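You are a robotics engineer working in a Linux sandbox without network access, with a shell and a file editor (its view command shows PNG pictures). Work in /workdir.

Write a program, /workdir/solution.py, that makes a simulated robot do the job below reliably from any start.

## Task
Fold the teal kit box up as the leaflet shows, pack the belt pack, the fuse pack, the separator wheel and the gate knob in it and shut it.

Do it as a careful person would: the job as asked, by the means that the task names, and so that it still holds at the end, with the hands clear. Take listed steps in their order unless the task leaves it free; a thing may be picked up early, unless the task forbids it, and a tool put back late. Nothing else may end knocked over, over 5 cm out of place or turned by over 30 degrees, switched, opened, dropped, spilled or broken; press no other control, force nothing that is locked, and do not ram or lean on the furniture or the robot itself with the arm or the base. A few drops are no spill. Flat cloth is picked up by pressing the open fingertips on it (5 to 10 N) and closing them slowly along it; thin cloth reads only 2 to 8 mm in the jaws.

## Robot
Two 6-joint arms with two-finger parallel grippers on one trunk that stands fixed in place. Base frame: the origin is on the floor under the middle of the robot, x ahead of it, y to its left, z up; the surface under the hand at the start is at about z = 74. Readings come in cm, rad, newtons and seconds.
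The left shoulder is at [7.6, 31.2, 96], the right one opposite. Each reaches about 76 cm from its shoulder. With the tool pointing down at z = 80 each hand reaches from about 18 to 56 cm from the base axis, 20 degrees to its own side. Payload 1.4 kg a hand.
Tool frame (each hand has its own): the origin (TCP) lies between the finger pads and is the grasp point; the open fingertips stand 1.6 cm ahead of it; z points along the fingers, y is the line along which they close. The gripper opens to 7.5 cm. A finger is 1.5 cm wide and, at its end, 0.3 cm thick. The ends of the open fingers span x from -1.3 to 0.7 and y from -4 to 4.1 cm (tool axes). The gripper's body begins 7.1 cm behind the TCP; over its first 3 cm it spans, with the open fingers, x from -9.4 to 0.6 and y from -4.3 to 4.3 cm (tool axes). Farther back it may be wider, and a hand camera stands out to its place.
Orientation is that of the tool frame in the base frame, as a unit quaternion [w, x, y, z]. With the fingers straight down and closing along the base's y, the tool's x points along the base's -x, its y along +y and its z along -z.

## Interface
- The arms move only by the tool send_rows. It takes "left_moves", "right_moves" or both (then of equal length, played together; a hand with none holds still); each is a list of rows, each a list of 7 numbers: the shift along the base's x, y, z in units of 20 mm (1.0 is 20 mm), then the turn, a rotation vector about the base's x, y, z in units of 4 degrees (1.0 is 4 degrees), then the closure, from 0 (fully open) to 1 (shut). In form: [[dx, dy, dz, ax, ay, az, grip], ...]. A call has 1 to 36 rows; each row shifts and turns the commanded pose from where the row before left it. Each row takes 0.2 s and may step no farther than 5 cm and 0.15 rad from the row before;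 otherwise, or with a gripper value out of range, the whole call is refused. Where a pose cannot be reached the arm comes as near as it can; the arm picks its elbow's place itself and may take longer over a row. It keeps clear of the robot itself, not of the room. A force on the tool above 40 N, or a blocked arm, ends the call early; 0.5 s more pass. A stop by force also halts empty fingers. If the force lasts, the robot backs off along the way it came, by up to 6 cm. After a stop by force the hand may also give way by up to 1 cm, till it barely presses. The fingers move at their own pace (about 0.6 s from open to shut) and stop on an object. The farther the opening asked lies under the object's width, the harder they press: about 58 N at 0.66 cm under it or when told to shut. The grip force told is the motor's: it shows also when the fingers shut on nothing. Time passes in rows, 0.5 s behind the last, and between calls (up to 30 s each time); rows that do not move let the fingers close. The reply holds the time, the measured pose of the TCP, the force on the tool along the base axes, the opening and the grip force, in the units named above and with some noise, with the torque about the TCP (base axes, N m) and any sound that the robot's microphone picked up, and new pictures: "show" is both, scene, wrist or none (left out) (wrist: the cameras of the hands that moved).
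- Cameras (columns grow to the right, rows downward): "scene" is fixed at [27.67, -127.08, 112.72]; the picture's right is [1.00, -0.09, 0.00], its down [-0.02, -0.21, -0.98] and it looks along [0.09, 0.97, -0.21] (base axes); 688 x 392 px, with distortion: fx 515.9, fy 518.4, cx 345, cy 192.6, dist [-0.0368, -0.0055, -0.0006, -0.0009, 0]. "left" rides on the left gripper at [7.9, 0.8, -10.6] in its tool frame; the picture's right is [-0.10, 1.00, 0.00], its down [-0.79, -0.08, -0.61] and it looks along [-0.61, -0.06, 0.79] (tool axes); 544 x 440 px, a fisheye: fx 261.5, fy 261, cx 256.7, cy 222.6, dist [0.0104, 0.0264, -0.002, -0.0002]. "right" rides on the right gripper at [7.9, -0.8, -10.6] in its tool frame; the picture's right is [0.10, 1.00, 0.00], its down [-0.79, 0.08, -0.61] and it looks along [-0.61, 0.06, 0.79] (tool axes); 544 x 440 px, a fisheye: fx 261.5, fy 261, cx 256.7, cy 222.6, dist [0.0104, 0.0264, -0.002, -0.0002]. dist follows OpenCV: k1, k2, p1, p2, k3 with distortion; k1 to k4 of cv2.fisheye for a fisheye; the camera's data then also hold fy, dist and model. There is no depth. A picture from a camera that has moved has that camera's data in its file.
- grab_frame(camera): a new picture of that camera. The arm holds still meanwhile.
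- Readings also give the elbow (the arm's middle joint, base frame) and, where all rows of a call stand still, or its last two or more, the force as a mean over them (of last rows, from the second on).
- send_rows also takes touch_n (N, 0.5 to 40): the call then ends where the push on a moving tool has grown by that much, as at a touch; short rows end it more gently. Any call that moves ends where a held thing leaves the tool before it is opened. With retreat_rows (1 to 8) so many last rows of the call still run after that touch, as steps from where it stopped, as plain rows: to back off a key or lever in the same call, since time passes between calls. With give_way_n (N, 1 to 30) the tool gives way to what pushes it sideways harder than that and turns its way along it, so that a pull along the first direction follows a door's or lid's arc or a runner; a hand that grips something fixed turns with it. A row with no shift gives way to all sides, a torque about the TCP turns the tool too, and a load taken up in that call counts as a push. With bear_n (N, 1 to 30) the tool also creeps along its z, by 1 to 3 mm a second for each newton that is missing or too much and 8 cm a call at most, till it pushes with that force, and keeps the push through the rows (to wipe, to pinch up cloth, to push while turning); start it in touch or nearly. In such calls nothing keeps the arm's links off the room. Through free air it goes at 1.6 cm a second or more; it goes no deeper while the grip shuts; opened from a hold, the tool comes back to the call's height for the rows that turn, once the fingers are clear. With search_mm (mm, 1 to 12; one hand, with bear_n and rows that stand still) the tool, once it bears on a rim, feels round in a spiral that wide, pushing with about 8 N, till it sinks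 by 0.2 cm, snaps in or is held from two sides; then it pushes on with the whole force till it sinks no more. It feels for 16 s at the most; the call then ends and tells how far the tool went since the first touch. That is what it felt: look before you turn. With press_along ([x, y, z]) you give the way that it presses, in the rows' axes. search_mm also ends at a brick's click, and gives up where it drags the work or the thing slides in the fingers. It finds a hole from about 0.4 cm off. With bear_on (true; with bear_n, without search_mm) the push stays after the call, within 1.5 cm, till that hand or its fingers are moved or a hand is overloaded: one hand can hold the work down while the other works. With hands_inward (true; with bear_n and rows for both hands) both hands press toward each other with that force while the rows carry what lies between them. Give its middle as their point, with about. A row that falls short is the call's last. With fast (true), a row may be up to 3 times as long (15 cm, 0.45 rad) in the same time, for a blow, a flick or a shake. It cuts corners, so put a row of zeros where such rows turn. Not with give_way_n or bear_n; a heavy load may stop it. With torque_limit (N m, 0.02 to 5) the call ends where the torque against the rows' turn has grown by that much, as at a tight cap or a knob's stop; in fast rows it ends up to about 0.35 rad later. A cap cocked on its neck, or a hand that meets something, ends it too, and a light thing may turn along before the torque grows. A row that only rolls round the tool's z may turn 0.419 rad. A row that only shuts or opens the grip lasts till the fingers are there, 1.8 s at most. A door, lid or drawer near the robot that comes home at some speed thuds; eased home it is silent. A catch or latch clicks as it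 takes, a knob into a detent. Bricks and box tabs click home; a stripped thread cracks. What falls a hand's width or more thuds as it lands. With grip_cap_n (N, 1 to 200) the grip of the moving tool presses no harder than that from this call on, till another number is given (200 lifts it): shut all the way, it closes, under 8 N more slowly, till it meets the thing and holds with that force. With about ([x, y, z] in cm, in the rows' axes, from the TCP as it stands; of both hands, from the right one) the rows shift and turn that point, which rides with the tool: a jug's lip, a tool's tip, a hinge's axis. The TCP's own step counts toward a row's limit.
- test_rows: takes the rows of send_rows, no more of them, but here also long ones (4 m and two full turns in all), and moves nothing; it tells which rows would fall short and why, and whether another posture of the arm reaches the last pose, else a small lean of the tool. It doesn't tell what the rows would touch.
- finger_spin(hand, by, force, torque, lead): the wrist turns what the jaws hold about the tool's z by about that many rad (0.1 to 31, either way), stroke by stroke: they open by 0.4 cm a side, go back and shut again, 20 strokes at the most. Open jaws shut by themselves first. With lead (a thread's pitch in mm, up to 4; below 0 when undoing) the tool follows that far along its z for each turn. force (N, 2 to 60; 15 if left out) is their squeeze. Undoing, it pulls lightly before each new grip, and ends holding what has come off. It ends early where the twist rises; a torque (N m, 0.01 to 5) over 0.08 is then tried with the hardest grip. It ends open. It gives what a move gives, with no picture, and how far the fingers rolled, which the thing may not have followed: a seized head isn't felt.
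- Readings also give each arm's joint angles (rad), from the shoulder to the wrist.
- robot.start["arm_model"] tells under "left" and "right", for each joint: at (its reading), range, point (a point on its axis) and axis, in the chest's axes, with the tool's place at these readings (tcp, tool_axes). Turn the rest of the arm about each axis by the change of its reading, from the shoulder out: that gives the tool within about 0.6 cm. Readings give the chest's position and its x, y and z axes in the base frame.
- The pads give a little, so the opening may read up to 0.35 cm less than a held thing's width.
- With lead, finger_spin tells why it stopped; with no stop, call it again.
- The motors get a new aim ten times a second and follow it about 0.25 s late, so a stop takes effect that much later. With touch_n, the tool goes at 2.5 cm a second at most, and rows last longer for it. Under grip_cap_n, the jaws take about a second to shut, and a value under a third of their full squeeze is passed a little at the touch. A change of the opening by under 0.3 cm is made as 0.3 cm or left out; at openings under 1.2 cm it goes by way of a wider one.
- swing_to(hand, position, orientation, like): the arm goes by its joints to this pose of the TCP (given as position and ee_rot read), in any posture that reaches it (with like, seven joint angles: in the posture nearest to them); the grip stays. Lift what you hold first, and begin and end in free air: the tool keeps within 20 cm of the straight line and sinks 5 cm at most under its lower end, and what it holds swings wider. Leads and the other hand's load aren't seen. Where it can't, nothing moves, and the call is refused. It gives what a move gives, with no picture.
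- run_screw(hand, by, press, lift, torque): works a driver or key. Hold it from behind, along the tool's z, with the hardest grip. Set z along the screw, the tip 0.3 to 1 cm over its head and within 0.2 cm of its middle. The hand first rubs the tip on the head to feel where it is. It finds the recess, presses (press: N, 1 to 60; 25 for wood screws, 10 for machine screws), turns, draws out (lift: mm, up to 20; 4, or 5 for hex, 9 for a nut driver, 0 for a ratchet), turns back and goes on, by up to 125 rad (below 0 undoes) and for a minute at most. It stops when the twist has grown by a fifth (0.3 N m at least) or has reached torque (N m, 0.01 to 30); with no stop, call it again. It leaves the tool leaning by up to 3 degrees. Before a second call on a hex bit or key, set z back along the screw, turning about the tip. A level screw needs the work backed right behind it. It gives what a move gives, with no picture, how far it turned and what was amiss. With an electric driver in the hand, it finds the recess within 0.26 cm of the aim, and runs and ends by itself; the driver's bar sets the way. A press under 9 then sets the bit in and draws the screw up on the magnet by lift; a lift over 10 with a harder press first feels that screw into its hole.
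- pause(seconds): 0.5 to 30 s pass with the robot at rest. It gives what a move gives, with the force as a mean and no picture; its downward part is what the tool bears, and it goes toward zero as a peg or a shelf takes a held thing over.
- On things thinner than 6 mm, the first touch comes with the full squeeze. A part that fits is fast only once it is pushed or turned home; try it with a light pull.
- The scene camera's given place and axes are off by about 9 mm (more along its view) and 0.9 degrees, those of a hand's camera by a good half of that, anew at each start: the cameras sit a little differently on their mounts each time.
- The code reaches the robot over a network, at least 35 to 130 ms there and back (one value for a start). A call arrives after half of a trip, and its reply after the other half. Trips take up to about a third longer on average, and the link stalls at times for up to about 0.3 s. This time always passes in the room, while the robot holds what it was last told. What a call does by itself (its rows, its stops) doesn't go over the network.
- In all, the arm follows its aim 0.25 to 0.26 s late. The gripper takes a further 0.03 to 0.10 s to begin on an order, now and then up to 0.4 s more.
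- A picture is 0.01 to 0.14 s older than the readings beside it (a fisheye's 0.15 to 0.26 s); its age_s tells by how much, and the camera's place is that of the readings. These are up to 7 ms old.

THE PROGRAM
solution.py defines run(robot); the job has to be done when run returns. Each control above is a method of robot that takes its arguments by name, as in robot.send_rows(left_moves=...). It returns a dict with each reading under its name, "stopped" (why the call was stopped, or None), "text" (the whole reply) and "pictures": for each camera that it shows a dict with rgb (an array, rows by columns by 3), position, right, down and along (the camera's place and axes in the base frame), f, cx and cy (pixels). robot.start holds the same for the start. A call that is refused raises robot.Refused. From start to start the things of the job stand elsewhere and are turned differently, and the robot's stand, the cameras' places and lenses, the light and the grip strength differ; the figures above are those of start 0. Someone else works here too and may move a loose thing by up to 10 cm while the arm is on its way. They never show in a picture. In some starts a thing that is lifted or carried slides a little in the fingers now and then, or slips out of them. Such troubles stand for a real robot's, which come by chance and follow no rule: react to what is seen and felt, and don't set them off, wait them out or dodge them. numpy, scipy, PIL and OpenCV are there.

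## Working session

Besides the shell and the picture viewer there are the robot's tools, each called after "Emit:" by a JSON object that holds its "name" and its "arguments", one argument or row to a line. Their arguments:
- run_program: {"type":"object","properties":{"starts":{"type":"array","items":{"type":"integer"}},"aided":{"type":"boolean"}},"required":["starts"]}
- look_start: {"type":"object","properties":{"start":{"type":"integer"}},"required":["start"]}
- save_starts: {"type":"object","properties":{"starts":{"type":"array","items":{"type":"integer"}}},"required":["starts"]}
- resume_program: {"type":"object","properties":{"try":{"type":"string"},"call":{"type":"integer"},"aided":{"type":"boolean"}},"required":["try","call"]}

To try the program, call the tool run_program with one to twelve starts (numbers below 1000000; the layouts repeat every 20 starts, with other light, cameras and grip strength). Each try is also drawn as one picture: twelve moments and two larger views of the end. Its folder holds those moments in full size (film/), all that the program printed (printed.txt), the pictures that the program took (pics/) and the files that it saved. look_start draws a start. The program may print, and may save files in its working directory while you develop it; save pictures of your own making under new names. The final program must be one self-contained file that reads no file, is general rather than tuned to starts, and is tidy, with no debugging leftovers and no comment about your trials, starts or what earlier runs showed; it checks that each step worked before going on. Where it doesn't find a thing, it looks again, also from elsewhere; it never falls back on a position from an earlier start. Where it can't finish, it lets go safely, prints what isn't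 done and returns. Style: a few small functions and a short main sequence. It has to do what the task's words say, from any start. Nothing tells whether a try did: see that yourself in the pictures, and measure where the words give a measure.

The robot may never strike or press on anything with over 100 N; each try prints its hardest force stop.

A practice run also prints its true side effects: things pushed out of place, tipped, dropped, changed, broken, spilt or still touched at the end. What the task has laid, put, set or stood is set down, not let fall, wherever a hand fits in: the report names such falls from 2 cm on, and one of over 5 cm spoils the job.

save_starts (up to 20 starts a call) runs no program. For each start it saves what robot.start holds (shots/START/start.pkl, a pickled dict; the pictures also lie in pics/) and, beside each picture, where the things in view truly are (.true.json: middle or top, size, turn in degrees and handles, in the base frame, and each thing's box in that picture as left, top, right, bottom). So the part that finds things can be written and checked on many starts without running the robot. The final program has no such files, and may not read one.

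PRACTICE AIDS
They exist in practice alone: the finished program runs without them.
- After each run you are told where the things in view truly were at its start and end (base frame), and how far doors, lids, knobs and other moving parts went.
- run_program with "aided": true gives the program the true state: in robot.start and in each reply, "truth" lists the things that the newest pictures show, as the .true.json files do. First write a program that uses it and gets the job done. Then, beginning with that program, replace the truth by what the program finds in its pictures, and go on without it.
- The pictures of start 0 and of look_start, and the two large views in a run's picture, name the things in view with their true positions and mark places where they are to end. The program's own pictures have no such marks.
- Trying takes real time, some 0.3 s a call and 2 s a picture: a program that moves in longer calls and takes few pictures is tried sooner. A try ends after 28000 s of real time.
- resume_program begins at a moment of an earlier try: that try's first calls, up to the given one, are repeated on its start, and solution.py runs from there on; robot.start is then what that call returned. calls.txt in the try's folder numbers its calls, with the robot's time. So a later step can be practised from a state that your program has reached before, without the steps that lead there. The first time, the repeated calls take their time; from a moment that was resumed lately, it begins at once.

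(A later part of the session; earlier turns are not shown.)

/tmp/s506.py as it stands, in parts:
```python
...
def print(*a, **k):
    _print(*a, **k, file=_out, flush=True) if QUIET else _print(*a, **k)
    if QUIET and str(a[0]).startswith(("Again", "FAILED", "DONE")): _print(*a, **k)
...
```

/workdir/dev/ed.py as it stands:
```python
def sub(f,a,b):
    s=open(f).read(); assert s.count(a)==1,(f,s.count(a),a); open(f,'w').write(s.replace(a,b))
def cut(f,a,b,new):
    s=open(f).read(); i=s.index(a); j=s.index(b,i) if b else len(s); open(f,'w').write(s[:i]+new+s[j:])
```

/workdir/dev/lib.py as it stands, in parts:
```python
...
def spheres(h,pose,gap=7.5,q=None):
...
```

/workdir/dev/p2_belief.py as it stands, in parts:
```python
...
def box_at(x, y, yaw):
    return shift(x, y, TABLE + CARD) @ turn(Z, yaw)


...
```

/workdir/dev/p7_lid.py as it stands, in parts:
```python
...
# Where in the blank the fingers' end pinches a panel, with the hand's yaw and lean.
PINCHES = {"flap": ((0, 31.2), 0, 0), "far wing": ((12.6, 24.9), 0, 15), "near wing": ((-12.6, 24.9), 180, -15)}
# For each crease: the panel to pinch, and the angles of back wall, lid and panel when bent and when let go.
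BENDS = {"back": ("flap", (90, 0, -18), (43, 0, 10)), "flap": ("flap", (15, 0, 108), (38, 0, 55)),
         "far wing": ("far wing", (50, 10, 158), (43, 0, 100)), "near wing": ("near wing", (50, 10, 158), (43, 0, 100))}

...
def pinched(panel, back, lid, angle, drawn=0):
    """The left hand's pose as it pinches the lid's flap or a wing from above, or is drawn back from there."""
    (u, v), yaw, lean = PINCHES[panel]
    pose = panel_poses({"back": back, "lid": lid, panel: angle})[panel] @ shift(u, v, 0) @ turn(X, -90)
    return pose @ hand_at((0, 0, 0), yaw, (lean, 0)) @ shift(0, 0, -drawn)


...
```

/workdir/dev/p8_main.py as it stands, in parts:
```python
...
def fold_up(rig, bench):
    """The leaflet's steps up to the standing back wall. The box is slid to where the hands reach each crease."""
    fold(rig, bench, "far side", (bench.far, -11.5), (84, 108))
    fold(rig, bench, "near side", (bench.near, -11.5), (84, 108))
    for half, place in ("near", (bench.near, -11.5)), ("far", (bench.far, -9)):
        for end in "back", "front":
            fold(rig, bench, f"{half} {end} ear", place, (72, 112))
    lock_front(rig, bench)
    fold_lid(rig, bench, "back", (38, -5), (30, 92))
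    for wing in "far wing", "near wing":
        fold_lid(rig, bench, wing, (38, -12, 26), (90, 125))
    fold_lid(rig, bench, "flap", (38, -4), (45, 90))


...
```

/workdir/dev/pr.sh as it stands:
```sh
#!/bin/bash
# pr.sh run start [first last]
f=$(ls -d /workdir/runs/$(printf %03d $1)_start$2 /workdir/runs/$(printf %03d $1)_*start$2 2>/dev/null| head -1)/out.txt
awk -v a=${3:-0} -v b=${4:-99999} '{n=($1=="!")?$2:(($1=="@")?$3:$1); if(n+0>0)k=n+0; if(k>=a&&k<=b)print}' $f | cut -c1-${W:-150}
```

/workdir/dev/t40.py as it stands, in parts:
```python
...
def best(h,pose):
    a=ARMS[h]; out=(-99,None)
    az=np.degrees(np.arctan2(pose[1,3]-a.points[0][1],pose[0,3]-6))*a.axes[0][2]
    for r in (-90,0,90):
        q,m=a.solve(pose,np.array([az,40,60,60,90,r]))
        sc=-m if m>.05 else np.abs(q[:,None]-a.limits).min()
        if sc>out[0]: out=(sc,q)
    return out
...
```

```bash
cd /workdir/dev; python3 - <<'EOF'
from ed import *
sub('p7_lid.py', '''BENDS = {"back": ("flap", (90, 0, -18), (43, 0, 10)), "flap": ("flap", (15, 0, 108), (38, 0, 55)),
         "far wing": ("far wing", (50, 10, 158), (43, 0, 100)), "near wing": ("near wing", (50, 10, 158), (43, 0, 100))}''',
'''BENDS = {"back": ("flap", (90, 38, -54), (43, 13, 0)), "flap": ("flap", (15, 0, 108), (40, 12, 55)),
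         "far wing": ("far wing", (48, 16, 158), (43, 13, 100)), "near wing": ("near wing", (48, 16, 158), (43, 13, 100))}''')
sub('p8_main.py', '(38, -5), (30, 92)', '(38, -4), (30, 92)')
sub('p8_main.py', '(38, -12, 26)', '(40, -12, 22)')
sub('dry.py', "lid=0))", "lid=13))")
EOF
for o in "" "-db=-5" "-db=5"; do echo "== $o"; ./dry.py 3 -lid $o | sed -n '/-----/,$p' | grep -v "{'card'.*'front')}$" | cut -c1-200; done
```

```text
== 
-----
   slid fuse pack to [37. 42.]
  back fold_aloft:69>pinch_flat_lid:42>lift:166 rows 6 {'apart': (3.5, 5, 'aim', 24, 11)}
  back fold_aloft:69>pinch_flat_lid:42>lift:170 rows 8 {'apart': (4.2, 0, 'aim', 25, 11)}
  back fold_aloft:69>pinch_flat_lid:43>stand:176 rows 12 {'apart': (3.9, 11, 'aim', 28, 11)}
  back fold_aloft:81>park:178 rows 15 {'lim': (3, 6, 'left', 3)}
  far wing fold_aloft:69>pinch_raised_lid:56>hold:35>enter:29 rows 13 {'lim': (3, 8, 'right', 3)}
  far wing fold_aloft:69>pinch_raised_lid:57>enter:29 rows 14 {'lim': (4, 10, 'left', 3)}
  far wing fold_aloft:69>pinch_raised_lid:61 rows 1 {'card': (-0.2, 0, 'left', 'far wing')}
  near wing fold_aloft:69>pinch_raised_lid:56>hold:35>enter:29 rows 13 {'lim': (3, 8, 'right', 3)}
  near wing fold_aloft:69>pinch_raised_lid:59 rows 12 {'plate': (0.0, 10, 'aim', 'left')}
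  near wing fold_aloft:69>pinch_raised_lid:61 rows 1 {'card': (-0.2, 0, 'left', 'near wing')}
  flap fold_aloft:69>pinch_raised_lid:57>enter:29 rows 11 {'lim': (4, 6, 'left', 3)}
  flap fold_aloft:69>pinch_raised_lid:61 rows 1 {'card': (-0.2, 0, 'left', 'flap')}
  flap fold_aloft:72 rows 25 {'card': (-2.0, 24, 'left', 'flap')}
  flap fold_aloft:75 rows 20 {'card': (-2.0, 0, 'left', 'flap')}
  flap fold_aloft:76 rows 4 {'card': (-0.0, 0, 'left', 'flap')}
  flap fold_aloft:77 rows 7 {'lim': (0, 2, 'left', 3)}
  flap fold_aloft:81>park:178 rows 16 {'lim': (1, 0, 'left', 3)}
  calls 141
== -db=-5
-----
   slid fuse pack to [37. 42.]
  back fold_aloft:69>pinch_flat_lid:42>lift:166 rows 6 {'apart': (3.5, 5, 'aim', 24, 11)}
  back fold_aloft:69>pinch_flat_lid:42>lift:170 rows 8 {'apart': (4.2, 0, 'aim', 25, 11)}
  back fold_aloft:69>pinch_flat_lid:43>stand:176 rows 12 {'apart': (3.9, 11, 'aim', 28, 11)}
  back fold_aloft:81>park:178 rows 15 {'lim': (3, 6, 'left', 3)}
  far wing fold_aloft:69>pinch_raised_lid:56>hold:35>enter:29 rows 13 {'lim': (3, 8, 'right', 3)}
  far wing fold_aloft:69>pinch_raised_lid:61 rows 1 {'card': (-0.2, 0, 'left', 'far wing')}
  near wing fold_aloft:69>pinch_raised_lid:56>hold:35>enter:29 rows 13 {'lim': (3, 8, 'right', 3)}
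  near wing fold_aloft:69>pinch_raised_lid:59 rows 12 {'plate': (-0.5, 10, 'aim', 'left')}
  near wing fold_aloft:69>pinch_raised_lid:61 rows 1 {'plate': (0.9, 0, 'aim', 'left'), 'card': (-0.2, 0, 'left', 'near wing')}
  near wing fold_aloft:72 rows 36 {'plate': (0.9, 0, 'aim', 'left')}
  flap fold_aloft:69>pinch_raised_lid:57>enter:29 rows 12 {'lim': (0, 8, 'left', 3)}
  flap fold_aloft:69>pinch_raised_lid:61 rows 1 {'card': (-0.2, 0, 'left', 'flap')}
  flap fold_aloft:72 rows 25 {'card': (-1.8, 22, 'left', 'flap')}
  flap fold_aloft:75 rows 20 {'card': (-1.8, 0, 'left', 'flap')}
  flap fold_aloft:77 rows 7 {'lim': (0, 2, 'left', 3)}
  flap fold_aloft:81>park:178 rows 16 {'lim': (1, 0, 'left', 3)}
  calls 141
== -db=5
-----
   slid fuse pack to [37. 42.]
  back fold_aloft:69>pinch_flat_lid:42>lift:166 rows 6 {'apart': (3.5, 5, 'aim', 24, 11)}
  back fold_aloft:69>pinch_flat_lid:42>lift:170 rows 8 {'apart': (4.2, 0, 'aim', 25, 11)}
  back fold_aloft:69>pinch_flat_lid:43>stand:176 rows 12 {'apart': (3.9, 11, 'aim', 28, 11)}
  back fold_aloft:81>park:178 rows 15 {'lim': (3, 6, 'left', 3)}
  far wing fold_aloft:69>pinch_raised_lid:56>hold:35>enter:29 rows 13 {'lim': (3, 8, 'right', 3)}
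  far wing fold_aloft:69>pinch_raised_lid:57>enter:29 rows 14 {'lim': (1, 10, 'left', 3)}
  far wing fold_aloft:69>pinch_raised_lid:59 rows 12 {'lim': (3, 0, 'left', 3)}
  far wing fold_aloft:69>pinch_raised_lid:61 rows 1 {'card': (-0.2, 0, 'left', 'far wing')}
  far wing fold_aloft:72 rows 36 {'card': (-0.1, 35, 'left', 'flap')}
  far wing fold_aloft:72 rows 1 {'card': (-0.5, 0, 'left', 'flap')}
  far wing fold_aloft:75 rows 16 {'card': (-0.5, 0, 'left', 'flap')}
  near wing fold_aloft:69>pinch_raised_lid:56>hold:35>enter:29 rows 13 {'lim': (3, 8, 'right', 3)}
  near wing fold_aloft:69>pinch_raised_lid:59 rows 12 {'plate': (0.8, 11, 'aim', 'left')}
  near wing fold_aloft:69>pinch_raised_lid:61 rows 1 {'card': (-0.2, 0, 'left', 'near wing')}
  near wing fold_aloft:72 rows 36 {'card': (-0.1, 35, 'left', 'flap')}
  near wing fold_aloft:72 rows 1 {'card': (-0.5, 0, 'left', 'flap')}
  near wing fold_aloft:75 rows 16 {'card': (-0.5, 0, 'left', 'flap')}
  flap fold_aloft:69>pinch_raised_lid:57>enter:29 rows 11 {'lim': (4, 8, 'left', 3)}
  flap fold_aloft:69>pinch_raised_lid:61 rows 1 {'card': (-0.2, 0, 'left', 'flap')}
  flap fold_aloft:72 rows 25 {'card': (-2.6, 22, 'left', 'flap')}
  flap fold_aloft:75 rows 20 {'card': (-2.9, 2, 'left', 'flap')}
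  flap fold_aloft:76 rows 4 {'card': (-0.3, 0, 'left', 'flap')}
  flap fold_aloft:77 rows 7 {'lim': (0, 2, 'left', 3)}
  flap fold_aloft:81>park:178 rows 16 {'lim': (1, 0, 'left', 3)}
  calls 141
```

```bash
cd /workdir/dev; python3 - <<'EOF'
from ed import *
sub('p7_lid.py', '180, -15)}', '180, -8)}')
sub('p8_main.py', '(40, -12, 22)', '(41, -13, 22)')
EOF
./dry.py 3 -lid -db=-4 | sed -n '/-----/,$p' | grep -v "{'card'.*'front')}$" | grep wing | cut -c1-200; grep "@" ../runs/075_start43/out.txt | tr '\n' ' '; ./mk.py all.py 75:43 front_wall
```

```text
  far wing fold_aloft:69>pinch_raised_lid:56>hold:35>enter:29 rows 13 {'lim': (1, 8, 'right', 3)}
  far wing fold_aloft:69>pinch_raised_lid:61 rows 1 {'card': (-0.2, 0, 'left', 'far wing')}
  near wing fold_aloft:69>pinch_raised_lid:56>hold:35>enter:29 rows 13 {'lim': (1, 8, 'right', 3)}
  near wing fold_aloft:69>pinch_raised_lid:59 rows 12 {'plate': (-0.5, 11, 'aim', 'left')}
  near wing fold_aloft:69>pinch_raised_lid:61 rows 1 {'plate': (1.7, 0, 'aim', 'left'), 'card': (-0.2, 0, 'left', 'near wing')}
  near wing fold_aloft:72 rows 36 {'plate': (1.7, 0, 'aim', 'left')}
@ survey 32 @ far_side 131 @ near_side 194 @ near_back_ear 214 @ near_front_ear 234 @ far_back_ear 272 @ far_front_ear 292 @ rolled 359 @ front_wall 380 @ far_wing 425 @ near_wing 489 @ flap 543 @ back_wall 582 @ back_wall_ 600 @ belt 620 @ fuse 640 @ sepa 659 @ gate 678 @ lid 726 resume 075_start43 380
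```

Emit:
{"name": "resume_program", "arguments": {
  "try": "075_start43",
  "call": 380,
  "aided": true
}}

```text
start 43: the program ran to its end; ended at 1032 s after 207 calls; force stops 0; side effects: none; picture: runs/077_start43/film.png
truly, at the start (base frame, cm): teal kit box middle [35.6, -0.3, 74.1], turned 27.0 degrees; belt pack middle [46.9, 33.4, 74.9], turned -13.0 degrees; teal kit box inside top [35.6, -0.2, 74.3], turned 27.0 degrees; fuse pack middle [35.1, 34.2, 74.8], turned 138.0 degrees; separator wheel middle [45.6, -25.7, 74.9], turned 168.0 degrees; gate knob middle [46.0, -36.8, 75.0], turned -47.0 degrees; teal kit box left front ear middle [29.5, -15.5, 74.1], turned to -0.0 degrees (shut 90.0, open 0.0); teal kit box front wall middle [40.6, -10.1, 74.1], turned to -0.0 degrees (shut 90.0, open 0.0); teal kit box left side middle [24.6, -5.9, 74.1], turned to 0.0 degrees (shut 90.0, open 0.0); teal kit box wall top middle [42.0, -12.8, 74.1], turned to -0.0 degrees (shut 90.0, open 0.0); teal kit box inner wall middle [43.4, -15.5, 74.1], turned to -0.0 degrees (shut 90.0, open 0.0); teal kit box lid middle [26.0, 18.7, 74.1], turned to -0.0 degrees (shut 90.0, open 0.0); teal kit box back wall middle [30.7, 9.4, 74.1], turned to -0.0 degrees (shut 90.0, open 0.0); teal kit box left back ear middle [19.7, 3.7, 74.1], turned to 0.0 degrees (shut 90.0, open 0.0); teal kit box right lid wing middle [35.9, 24.1, 74.1], turned to 0.0 degrees (shut 90.0, open 0.0); teal kit box right front ear middle [51.6, -4.3, 74.1], turned to -0.0 degrees (shut 90.0, open 0.0)
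truly, at the end (base frame, cm): teal kit box middle [41.8, -33.8, 75.4], turned -1.0 degrees; belt pack middle [47.5, 36.3, 74.9], turned -9.0 degrees; teal kit box inside top [41.8, -33.6, 75.5], turned -1.0 degrees; fuse pack middle [38.5, 42.7, 74.8], turned 153.0 degrees; teal kit box left back ear middle [35.3, -25.4, 77.0], turned to 88.3 degrees (shut 90.0, open 0.0); teal kit box left lid wing middle [33.3, -12.7, 78.0], turned to 92.8 degrees (shut 90.0, open 0.0); teal kit box left side middle [32.1, -33.1, 78.1], turned to 89.1 degrees (shut 90.0, open 0.0); teal kit box wall top middle [41.6, -40.8, 82.0], turned to 86.0 degrees (shut 90.0, open 0.0); teal kit box lid middle [42.4, -12.8, 75.9], turned to 13.1 degrees (shut 90.0, open 0.0); teal kit box lid flap middle [42.6, -4.6, 79.8], turned to 58.8 degrees (shut 90.0, open 0.0); teal kit box back wall middle [42.1, -23.0, 74.2], turned to 8.6 degrees (shut 90.0, open 0.0); teal kit box right back ear middle [48.8, -25.8, 77.0], turned to 88.5 degrees (shut 90.0, open 0.0); teal kit box left front ear middle [34.9, -41.0, 79.3], turned to 89.6 degrees (shut 90.0, open 0.0); teal kit box inner wall middle [41.6, -40.8, 79.3], turned to 93.3 degrees (shut 90.0, open 0.0); teal kit box right lid wing middle [51.5, -13.2, 78.0], turned to 92.9 degrees (shut 90.0, open 0.0); teal kit box front wall middle [41.6, -41.5, 79.3], turned to 89.5 degrees (shut 90.0, open 0.0)
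truly, parts that move: teal kit box left front ear turns from 90 (shut) to 0 (open) degrees: -0 at the start, -27.9 to 172 on the way, 89.6 at the end; teal kit box front wall turns from 90 (shut) to 0 (open) degrees: -0 at the start, -0 to 90.5 on the way, 89.5 at the end; teal kit box left side turns from 90 (shut) to 0 (open) degrees: 0 at the start, 0 to 146.9 on the way, 89.1 at the end; teal kit box wall top turns from 90 (shut) to 0 (open) degrees: -0 at the start, -0.3 to 97.1 on the way, 86 at the end; teal kit box inner wall turns from 90 (shut) to 0 (open) degrees: -0 at the start, -0 to 111.9 on the way, 93.3 at the end; teal kit box lid turns from 90 (shut) to 0 (open) degrees: -0 at the start, -0.3 to 36.9 on the way, 13.1 at the end; teal kit box back wall turns from 90 (shut) to 0 (open) degrees: -0 at the start, -0.1 to 43.1 on the way, 8.6 at the end; teal kit box left back ear turns from 90 (shut) to 0 (open) degrees: 0 at the start, -27.9 to 171.9 on the way, 88.3 at the end
Again: the box is not as expected.
FAILED ['run:1712', 'job:1582', 'pack:1022', 'inspect_lid:1545', 'inspect:1076'] Failed('the box does not look as it should')
```

```bash
cd /workdir/dev; W=190 ./pr.sh 77 43
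```

```text
385 wall 0.88  r (-1 -7.8 4.1) off (-0.2 0 -0.1) F (2 0 1)
390 hauled   t 651 box (38.9 -3.4 0.4) true (40.1 -3.7 0) | fr 90/89 ri 87/90 in 92/90 nesi 89/85 nefrea 90/90 nebaea 88/90 fasi 89/91 fafrea 90/90 fabaea 89/85 | 253/333 289/335
405 down       l (0 34.6 -0.2) off (0 0.1 0.2) F (3 0 15)
410 slid -1    l (-0.1 33.4 -0.1) off (-0.1 -0.2 0.3) F (-1 6 7)
412 edge       l (-0.1 33.1 0.7) off (-0.1 -0.4 -0.2) F (0 10 -3)
414 lifted     l (0 31.4 3.7) off (0 -0.2 0.1) F (0 9 2)
419 pinched 0.24 l (0 29.9 2.1) off (0 0 0.1) F (-6 -1 2) | nefrea=90 fr=90 nesi=89 ri=87 in=92 nebaea=88 fafrea=90 fl=65 fabaea=89 fasi=89 (40.1 -3.7 0 0)
429 bent       l (0 -0.4 20) off (0 0.2 0.3) F (-5 7 -1) | li=37 fl=-52 (40.1 -3.5 0 0)
436 released   l (0.1 25.3 23.1) off (0.1 0 -0.2) F (-6 -1 -1) | li=18 fl=-10 (40.1 -3.5 0 0)
443 seen     t 758 box (38.6 -3.2 0.4) true (40.1 -3.5 0) | ri 87/90 ba 39/36 li 17/20 fl -10/-7 fasi 89/92 fabaea 89/89 | 189/201 183/206 244/314
@ back 444
449 wall 0.88  r (-0.9 -7.7 4.3) off (-0.1 0.1 0.1) F (-1 -1 0)
454 hauled   t 782 box (41.6 -13.6 22.8) true (43 -13.6 23) | ri 86/90 in 93/90 fl -10/-12 nesi 89/89 | 280/338 245/286
466 astride    l (12.4 19 12.9) off (-0.2 0.1 0.2) F (0 1 2) | ba=39 (43 -13.6 23 0)
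469 pinched 0.2 l (12.6 18.8 12.7) off (0 0 0.1) F (-5 4 0) |  (43 -13.6 23 0)
472 bent       l (5.9 16.1 14.5) off (-0.3 0.4 -0.3) F (2 -5 1) | li=22 fawi=156 fl=-15 (43 -13.4 22 0)
479 released   l (8.5 17.5 20.2) off (0.2 -0.2 -0.4) F (-1 -1 -2) | li=13 fawi=93 (43 -13.4 22 0)
486 seen     t 840 box (41.4 -13 22.3) true (43 -13.4 22) | ri 86/90 in 93/90 ba 39/45 li 13/10 fasi 89/88 fawi 93/93 | 229/230 157/146 207/196
@ far_wing 487
498 astride    l (-12.6 18.8 13) off (0 0.3 0) F (-1 1 3) | ba=42 (43 -13.4 22 0)
501 pinched 0.2 l (-12.7 18.6 13) off (-0.1 0.1 0) F (1 1 1) |  (43 -13.4 22 0)
504 bent       l (-6.1 15.8 14.5) off (0 0.2 -0.3) F (3 -3 2) | li=23 fl=-23 newi=156 (42.9 -13.3 23 0)
511 released   l (-8.5 18.2 20.2) off (0 -0.2 -0.1) F (0 -2 -3) | li=17 fl=-19 newi=93 (42.9 -13.3 23 0)
518 seen     t 901 box (41.5 -13.3 23.8) true (43.2 -13.7 24) | ri 86/90 in 93/90 ba 42/39 li 17/17 fl -19/-18 newi 93/95 | 186/198 163/149 213/199
@ near_wing 519
524 wall 0.92  r (-0.7 -7.9 4.2) off (0.1 0 0) F (0 0 1)
529 hauled   t 924 box (37.2 -3.6 -0.5) true (38.7 -4 0) | ri 86/90 in 93/90 fasi 89/93 | 228/295 233/331
540 astride    l (-0.3 22.7 17.5) off (-0.3 0.2 -0.3) F (5 2 0) | ba=39 (38.7 -4 0 0)
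543 pinched 0.2 l (-0.1 22.6 17.5) off (-0.1 0 -0.2) F (1 0 0) |  (38.7 -4 -1 0)
545 bent       l (-0.1 27.4 7.5) off (-0.1 0.3 0.3) F (-2 5 2) | li=20 fl=101 (38.7 -3.9 0 0)
552 released   l (-0.2 19.5 23.3) off (-0.2 0.1 -0.2) F (6 -2 1) | ba=11 fl=53 (38.8 -3.8 -1 0)
559 seen     t 981 box (37.4 -3.6 -0.8) true (38.8 -3.9 -1) | ri 86/90 in 93/90 ba 11/14 li 16/11 fl 53/50 | 258/283 201/212 312/374
@ flap 560
563 things belt d0.5 (47.5 37.2 173) (-1 0.4)
566 grasp 4.35 l (9 41 0.2) off (0 -0.2 0) F (-3 0 2)
Again: the box is not as expected.
574 set 4.35   l (7.9 40.5 0.2) off (-0.3 -0.2 0.3) F (-4 -1 6)
FAILED ['run:1712', 'job:1582', 'pack:1022', 'inspect_lid:1545', 'inspect:1076'] Failed('the box does not look as it should')
```

View /workdir/runs/077_start43/film.png

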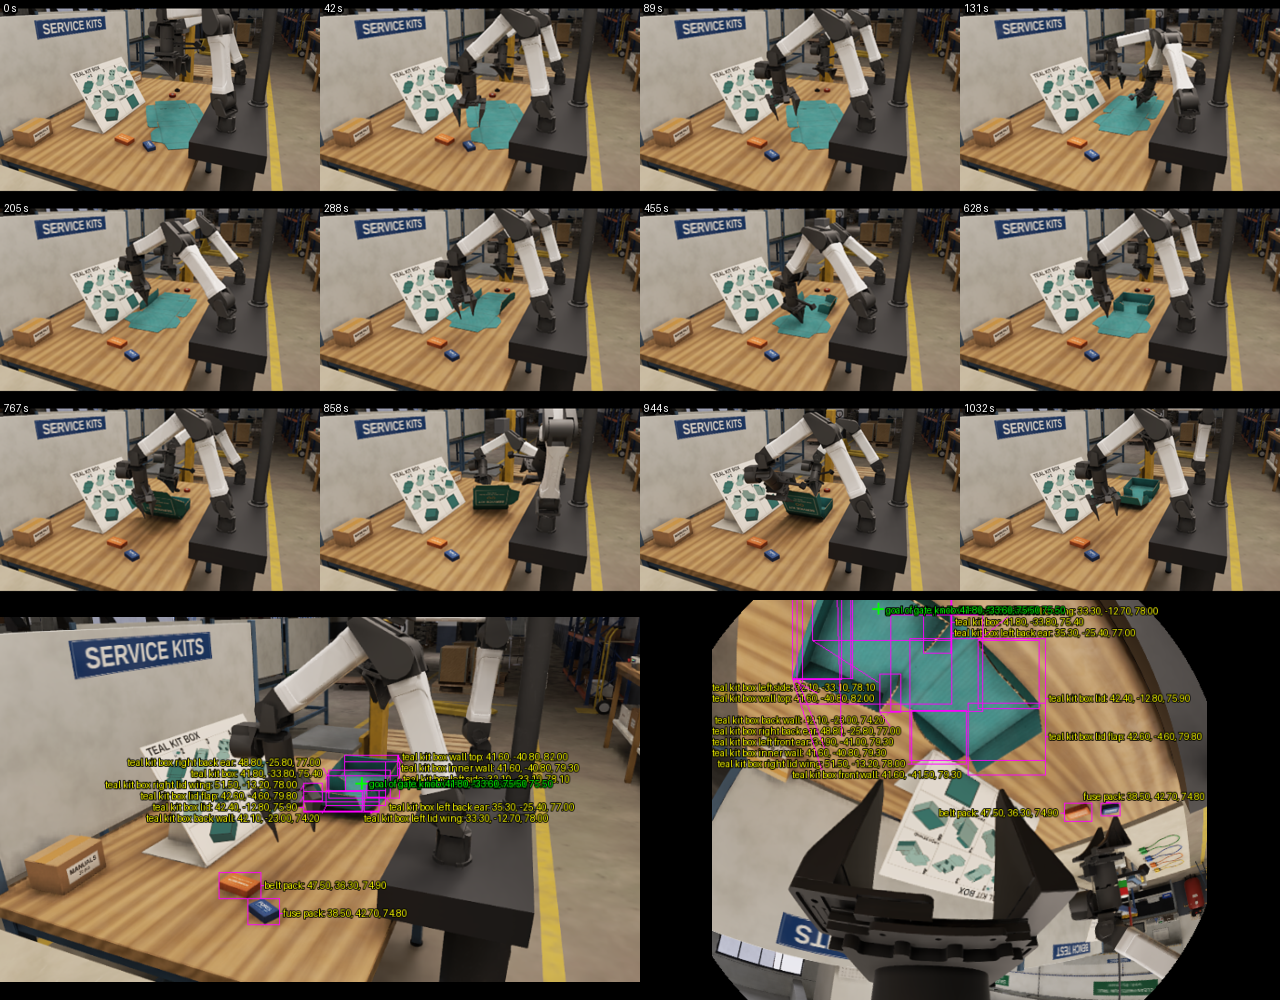

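```bash
cd /workdir/dev; cat > t44.py <<'EOF'
exec(open('t40.py').read().split("import sys")[0])
for place in (38,-4,0),(38,-4,-5),(38,0,0),(36,-4,0),(38,0,-10):
    B=box_at(*place); print(place)
    for back,lid in (15,0),(22,0),(30,0),(35,5),(40,10):
        row=[]
        for flap in (90,100,108):
            m,q=best('left',B@pinched('flap',back,lid,flap)); row.append("%3.0f:%d e%3.0f"%(m,np.abs(q[:,None]-ARMS['left'].limits).min(1).argmin(),q[2]))
        print('  ',back,lid,*row,sep=' | ')
EOF
python3 t44.py
```

```text
(38, -4, 0)
   | 15 | 0 |  32:3 e 98 |  27:3 e 93 |  22:3 e 88
   | 22 | 0 |  24:3 e 91 |  17:3 e 85 |  11:3 e 80
   | 30 | 0 |  12:3 e 81 |   4:3 e 75 |  -2:3 e 68
   | 35 | 5 |  -2:3 e 66 |  -9:3 e 54 | -22:3 e 14
   | 40 | 10 | -18:3 e 19 | -18:3 e 14 | -26:3 e 39
(38, -4, -5)
   | 15 | 0 |  31:3 e 91 |  27:3 e 88 |  23:3 e 84
   | 22 | 0 |  23:3 e 86 |  18:3 e 81 |  12:3 e 76
   | 30 | 0 |  13:3 e 77 |   6:3 e 71 |  -1:3 e 65
   | 35 | 5 |  -1:3 e 63 |  -7:3 e 52 | -19:3 e 18
   | 40 | 10 | -15:3 e 20 | -16:3 e 14 | -16:3 e 17
(38, 0, 0)
   | 15 | 0 |  35:3 e101 |  32:3 e 98 |  28:3 e 95
   | 22 | 0 |  27:3 e 96 |  23:3 e 92 |  18:3 e 88
   | 30 | 0 |  17:3 e 88 |  11:3 e 83 |   4:3 e 78
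   | 35 | 5 |   3:3 e 77 |  -3:3 e 70 |  -8:3 e 61
   | 40 | 10 |  -8:3 e 57 | -24:3 e 23 | -21:3 e 19
(36, -4, 0)
   | 15 | 0 |  34:3 e104 |  29:3 e 99 |  24:3 e 94
   | 22 | 0 |  25:3 e 97 |  19:3 e 92 |  13:3 e 86
   | 30 | 0 |  14:3 e 88 |   6:3 e 81 |  -1:3 e 75
   | 35 | 5 |  -1:3 e 74 |  -6:3 e 64 | -14:3 e 47
   | 40 | 10 | -16:3 e 39 | -28:3 e 35 | -25:2 e  4
(38, 0, -10)
   | 15 | 0 |  33:3 e 89 |  32:3 e 88 |  30:3 e 87
   | 22 | 0 |  27:3 e 86 |  25:3 e 84 |  22:3 e 82
   | 30 | 0 |  19:3 e 80 |  15:3 e 77 |  10:3 e 74
   | 35 | 5 |   7:3 e 71 |   0:3 e 66 |  -4:3 e 60
   | 40 | 10 |  -5:3 e 56 | -13:3 e 38 | -18:3 e 13
```

```bash
cd /workdir/dev; cat > t44.py <<'EOF'
exec(open('t40.py').read().split("import sys")[0])
for place in (41,-13,22),(39.5,-13,22),(39.5,-15,22),(39.5,-15,26):
  B=box_at(*place); print(place)
  for back,lid in (36,13),(41,16):
    for ang,d in (0,6),(0,4),(0,0),(20,4),(20,0):
        pose=B@pinched('near wing',back,lid,ang,d); m,q=best('left',pose); S=spheres('left',pose,7.5,q)
        a=S[:-8]; dd=np.linalg.norm(np.c_[np.maximum(a[:,0]-17,0),np.maximum(np.maximum(80-a[:,2],a[:,2]-86),0)],axis=1)-a[:,3]
        print('  ',back,lid,ang,d,"m %.0f"%m,q.round(),"gap %.1f"%dd.min(),dd.argmin()-len(a),a[dd.argmin()].round(1))
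EOF
python3 t44.py
```

```text
(41, -13, 22)
   36 13 0 6 m 19 [ 82. -25. 154.  13. 107. -79.] gap 1.6 -71 [17.3  6.5 87.9  0.3]
   36 13 0 4 m 18 [ 80. -19. 155.   6. 106. -81.] gap 0.7 -68 [16.5  5.6 87.2  0.4]
   36 13 0 0 m 19 [ 77.  -6. 154.  -8. 104. -83.] gap -0.6 -59 [14.7  4.1 86.   0.6]
   36 13 20 4 m 28 [ 77. -15. 145.  13. 103. -63.] gap 1.5 -71 [17.7  3.6 87.7  0.3]
   36 13 20 0 m 28 [ 75.  -5. 145.   2. 102. -65.] gap 0.3 -65 [17.1  2.3 86.8  0.5]
   41 16 0 6 m 34 [ 79. -16. 139.  26. 104. -80.] gap 3.9 -71 [18.   4.7 90.1  0.3]
   41 16 0 4 m 33 [ 78. -12. 140.  20. 103. -81.] gap 2.7 -71 [18.7  3.8 88.5  0.3]
   41 16 0 0 m 32 [ 76.  -3. 141.  10. 102. -83.] gap 0.6 -64 [16.9  2.4 87.1  0.5]
   41 16 20 4 m 43 [ 75.  -7. 130.  27. 101. -63.] gap 3.5 -71 [18.4  1.9 89.6  0.3]
   41 16 20 0 m 41 [ 74.   1. 132.  18. 100. -65.] gap 1.4 -68 [18.3 -0.  87.3  0.4]
(39.5, -13, 22)
   36 13 0 6 m 19 [ 86. -26. 154.  14. 110. -75.] gap 1.5 -71 [15.8  6.5 87.9  0.3]
   36 13 0 4 m 18 [ 84. -20. 155.   7. 108. -77.] gap 0.1 -71 [16.6  5.4 86.4  0.3]
   36 13 0 0 m 18 [ 81.  -7. 155.  -6. 106. -80.] gap -0.6 -59 [13.2  4.1 86.   0.6]
   36 13 20 4 m 28 [ 80. -16. 145.  14. 105. -60.] gap 1.2 -72 [17.   4.4 87.5  0.3]
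   36 13 20 0 m 27 [ 78.  -6. 146.   3. 104. -62.] gap -0.4 -68 [16.2  1.4 85.7  0.4]
   41 16 0 6 m 34 [ 83. -17. 139.  27. 106. -77.] gap 3.8 -71 [16.5  4.7 90.1  0.3]
   41 16 0 4 m 32 [ 82. -13. 141.  21. 105. -78.] gap 2.2 -71 [17.2  3.8 88.5  0.3]
   41 16 0 0 m 31 [ 79.  -4. 142.  11. 104. -80.] gap -0.4 -68 [17.   2.2 86.   0.4]
   41 16 20 4 m 42 [ 78.  -7. 131.  28. 103. -61.] gap 3.2 -72 [17.7  2.7 89.5  0.3]
   41 16 20 0 m 41 [ 77.   0. 132.  18. 102. -62.] gap 0.8 -71 [18.1  0.2 86.1  0.3]
(39.5, -15, 22)
   36 13 0 6 m 22 [ 87. -20. 151.  12. 110. -75.] gap 1.5 -71 [15.8  4.5 87.9  0.3]
   36 13 0 4 m 22 [ 85. -14. 151.   5. 109. -77.] gap 0.1 -71 [16.6  3.4 86.4  0.3]
   36 13 0 0 m 23 [ 82.  -2. 150.  -7. 107. -79.] gap -0.6 -59 [13.2  2.1 86.   0.6]
   36 13 20 4 m 31 [ 81. -11. 142.  13. 106. -59.] gap 1.2 -72 [17.   2.4 87.5  0.3]
   36 13 20 0 m 31 [ 79.  -1. 142.   3. 104. -61.] gap -0.4 -68 [16.2 -0.6 85.7  0.4]
   41 16 0 6 m 37 [ 84. -12. 136.  26. 106. -76.] gap 3.8 -71 [16.5  2.7 90.1  0.3]
   41 16 0 4 m 36 [ 82.  -8. 137.  21. 106. -78.] gap 2.2 -71 [17.2  1.8 88.5  0.3]
   41 16 0 0 m 35 [ 80.   1. 138.  11. 104. -80.] gap -0.4 -68 [17.   0.2 86.   0.4]
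   41 16 20 4 m 46 [ 79.  -3. 127.  28. 103. -60.] gap 3.2 -72 [17.7  0.7 89.5  0.3]
   41 16 20 0 m 45 [ 78.   5. 128.  19. 102. -61.] gap 0.8 -71 [18.1 -1.8 86.1  0.3]
(39.5, -15, 26)
   36 13 0 6 m 27 [ 91. -13. 146.  13. 115. -68.] gap 1.5 -71 [14.5  2.8 87.9  0.3]
   36 13 0 4 m 27 [ 89.  -8. 146.   7. 114. -69.] gap 0.1 -71 [15.3  1.7 86.4  0.3]
   36 13 0 0 m 27 [ 86.   2. 146.  -4. 112. -73.] gap -0.6 -59 [12.1  0.2 86.   0.6]
   36 13 20 4 m 36 [ 85.  -6. 137.  15. 110. -52.] gap 1.2 -72 [15.9  0.8 87.5  0.3]
   36 13 20 0 m 36 [ 82.   3. 137.   5. 108. -55.] gap -0.4 -70 [16.9 -0.5 85.4  0.4]
   41 16 0 6 m 42 [ 87.  -6. 131.  27. 110. -70.] gap 3.8 -71 [15.3  1.1 90.1  0.3]
   41 16 0 4 m 41 [ 86.  -3. 132.  22. 109. -71.] gap 2.2 -71 [16.1  0.2 88.5  0.3]
   41 16 0 0 m 40 [ 83.   5. 133.  13. 108. -73.] gap -0.4 -68 [16.  -1.5 86.   0.4]
   41 16 20 4 m 51 [ 82.   2. 122.  29. 106. -54.] gap 3.2 -72 [16.7 -0.9 89.5  0.3]
   41 16 20 0 m 50 [ 80.   8. 123.  21. 105. -55.] gap -0.1 -71 [17.2 -3.3 86.1  0.3]
```

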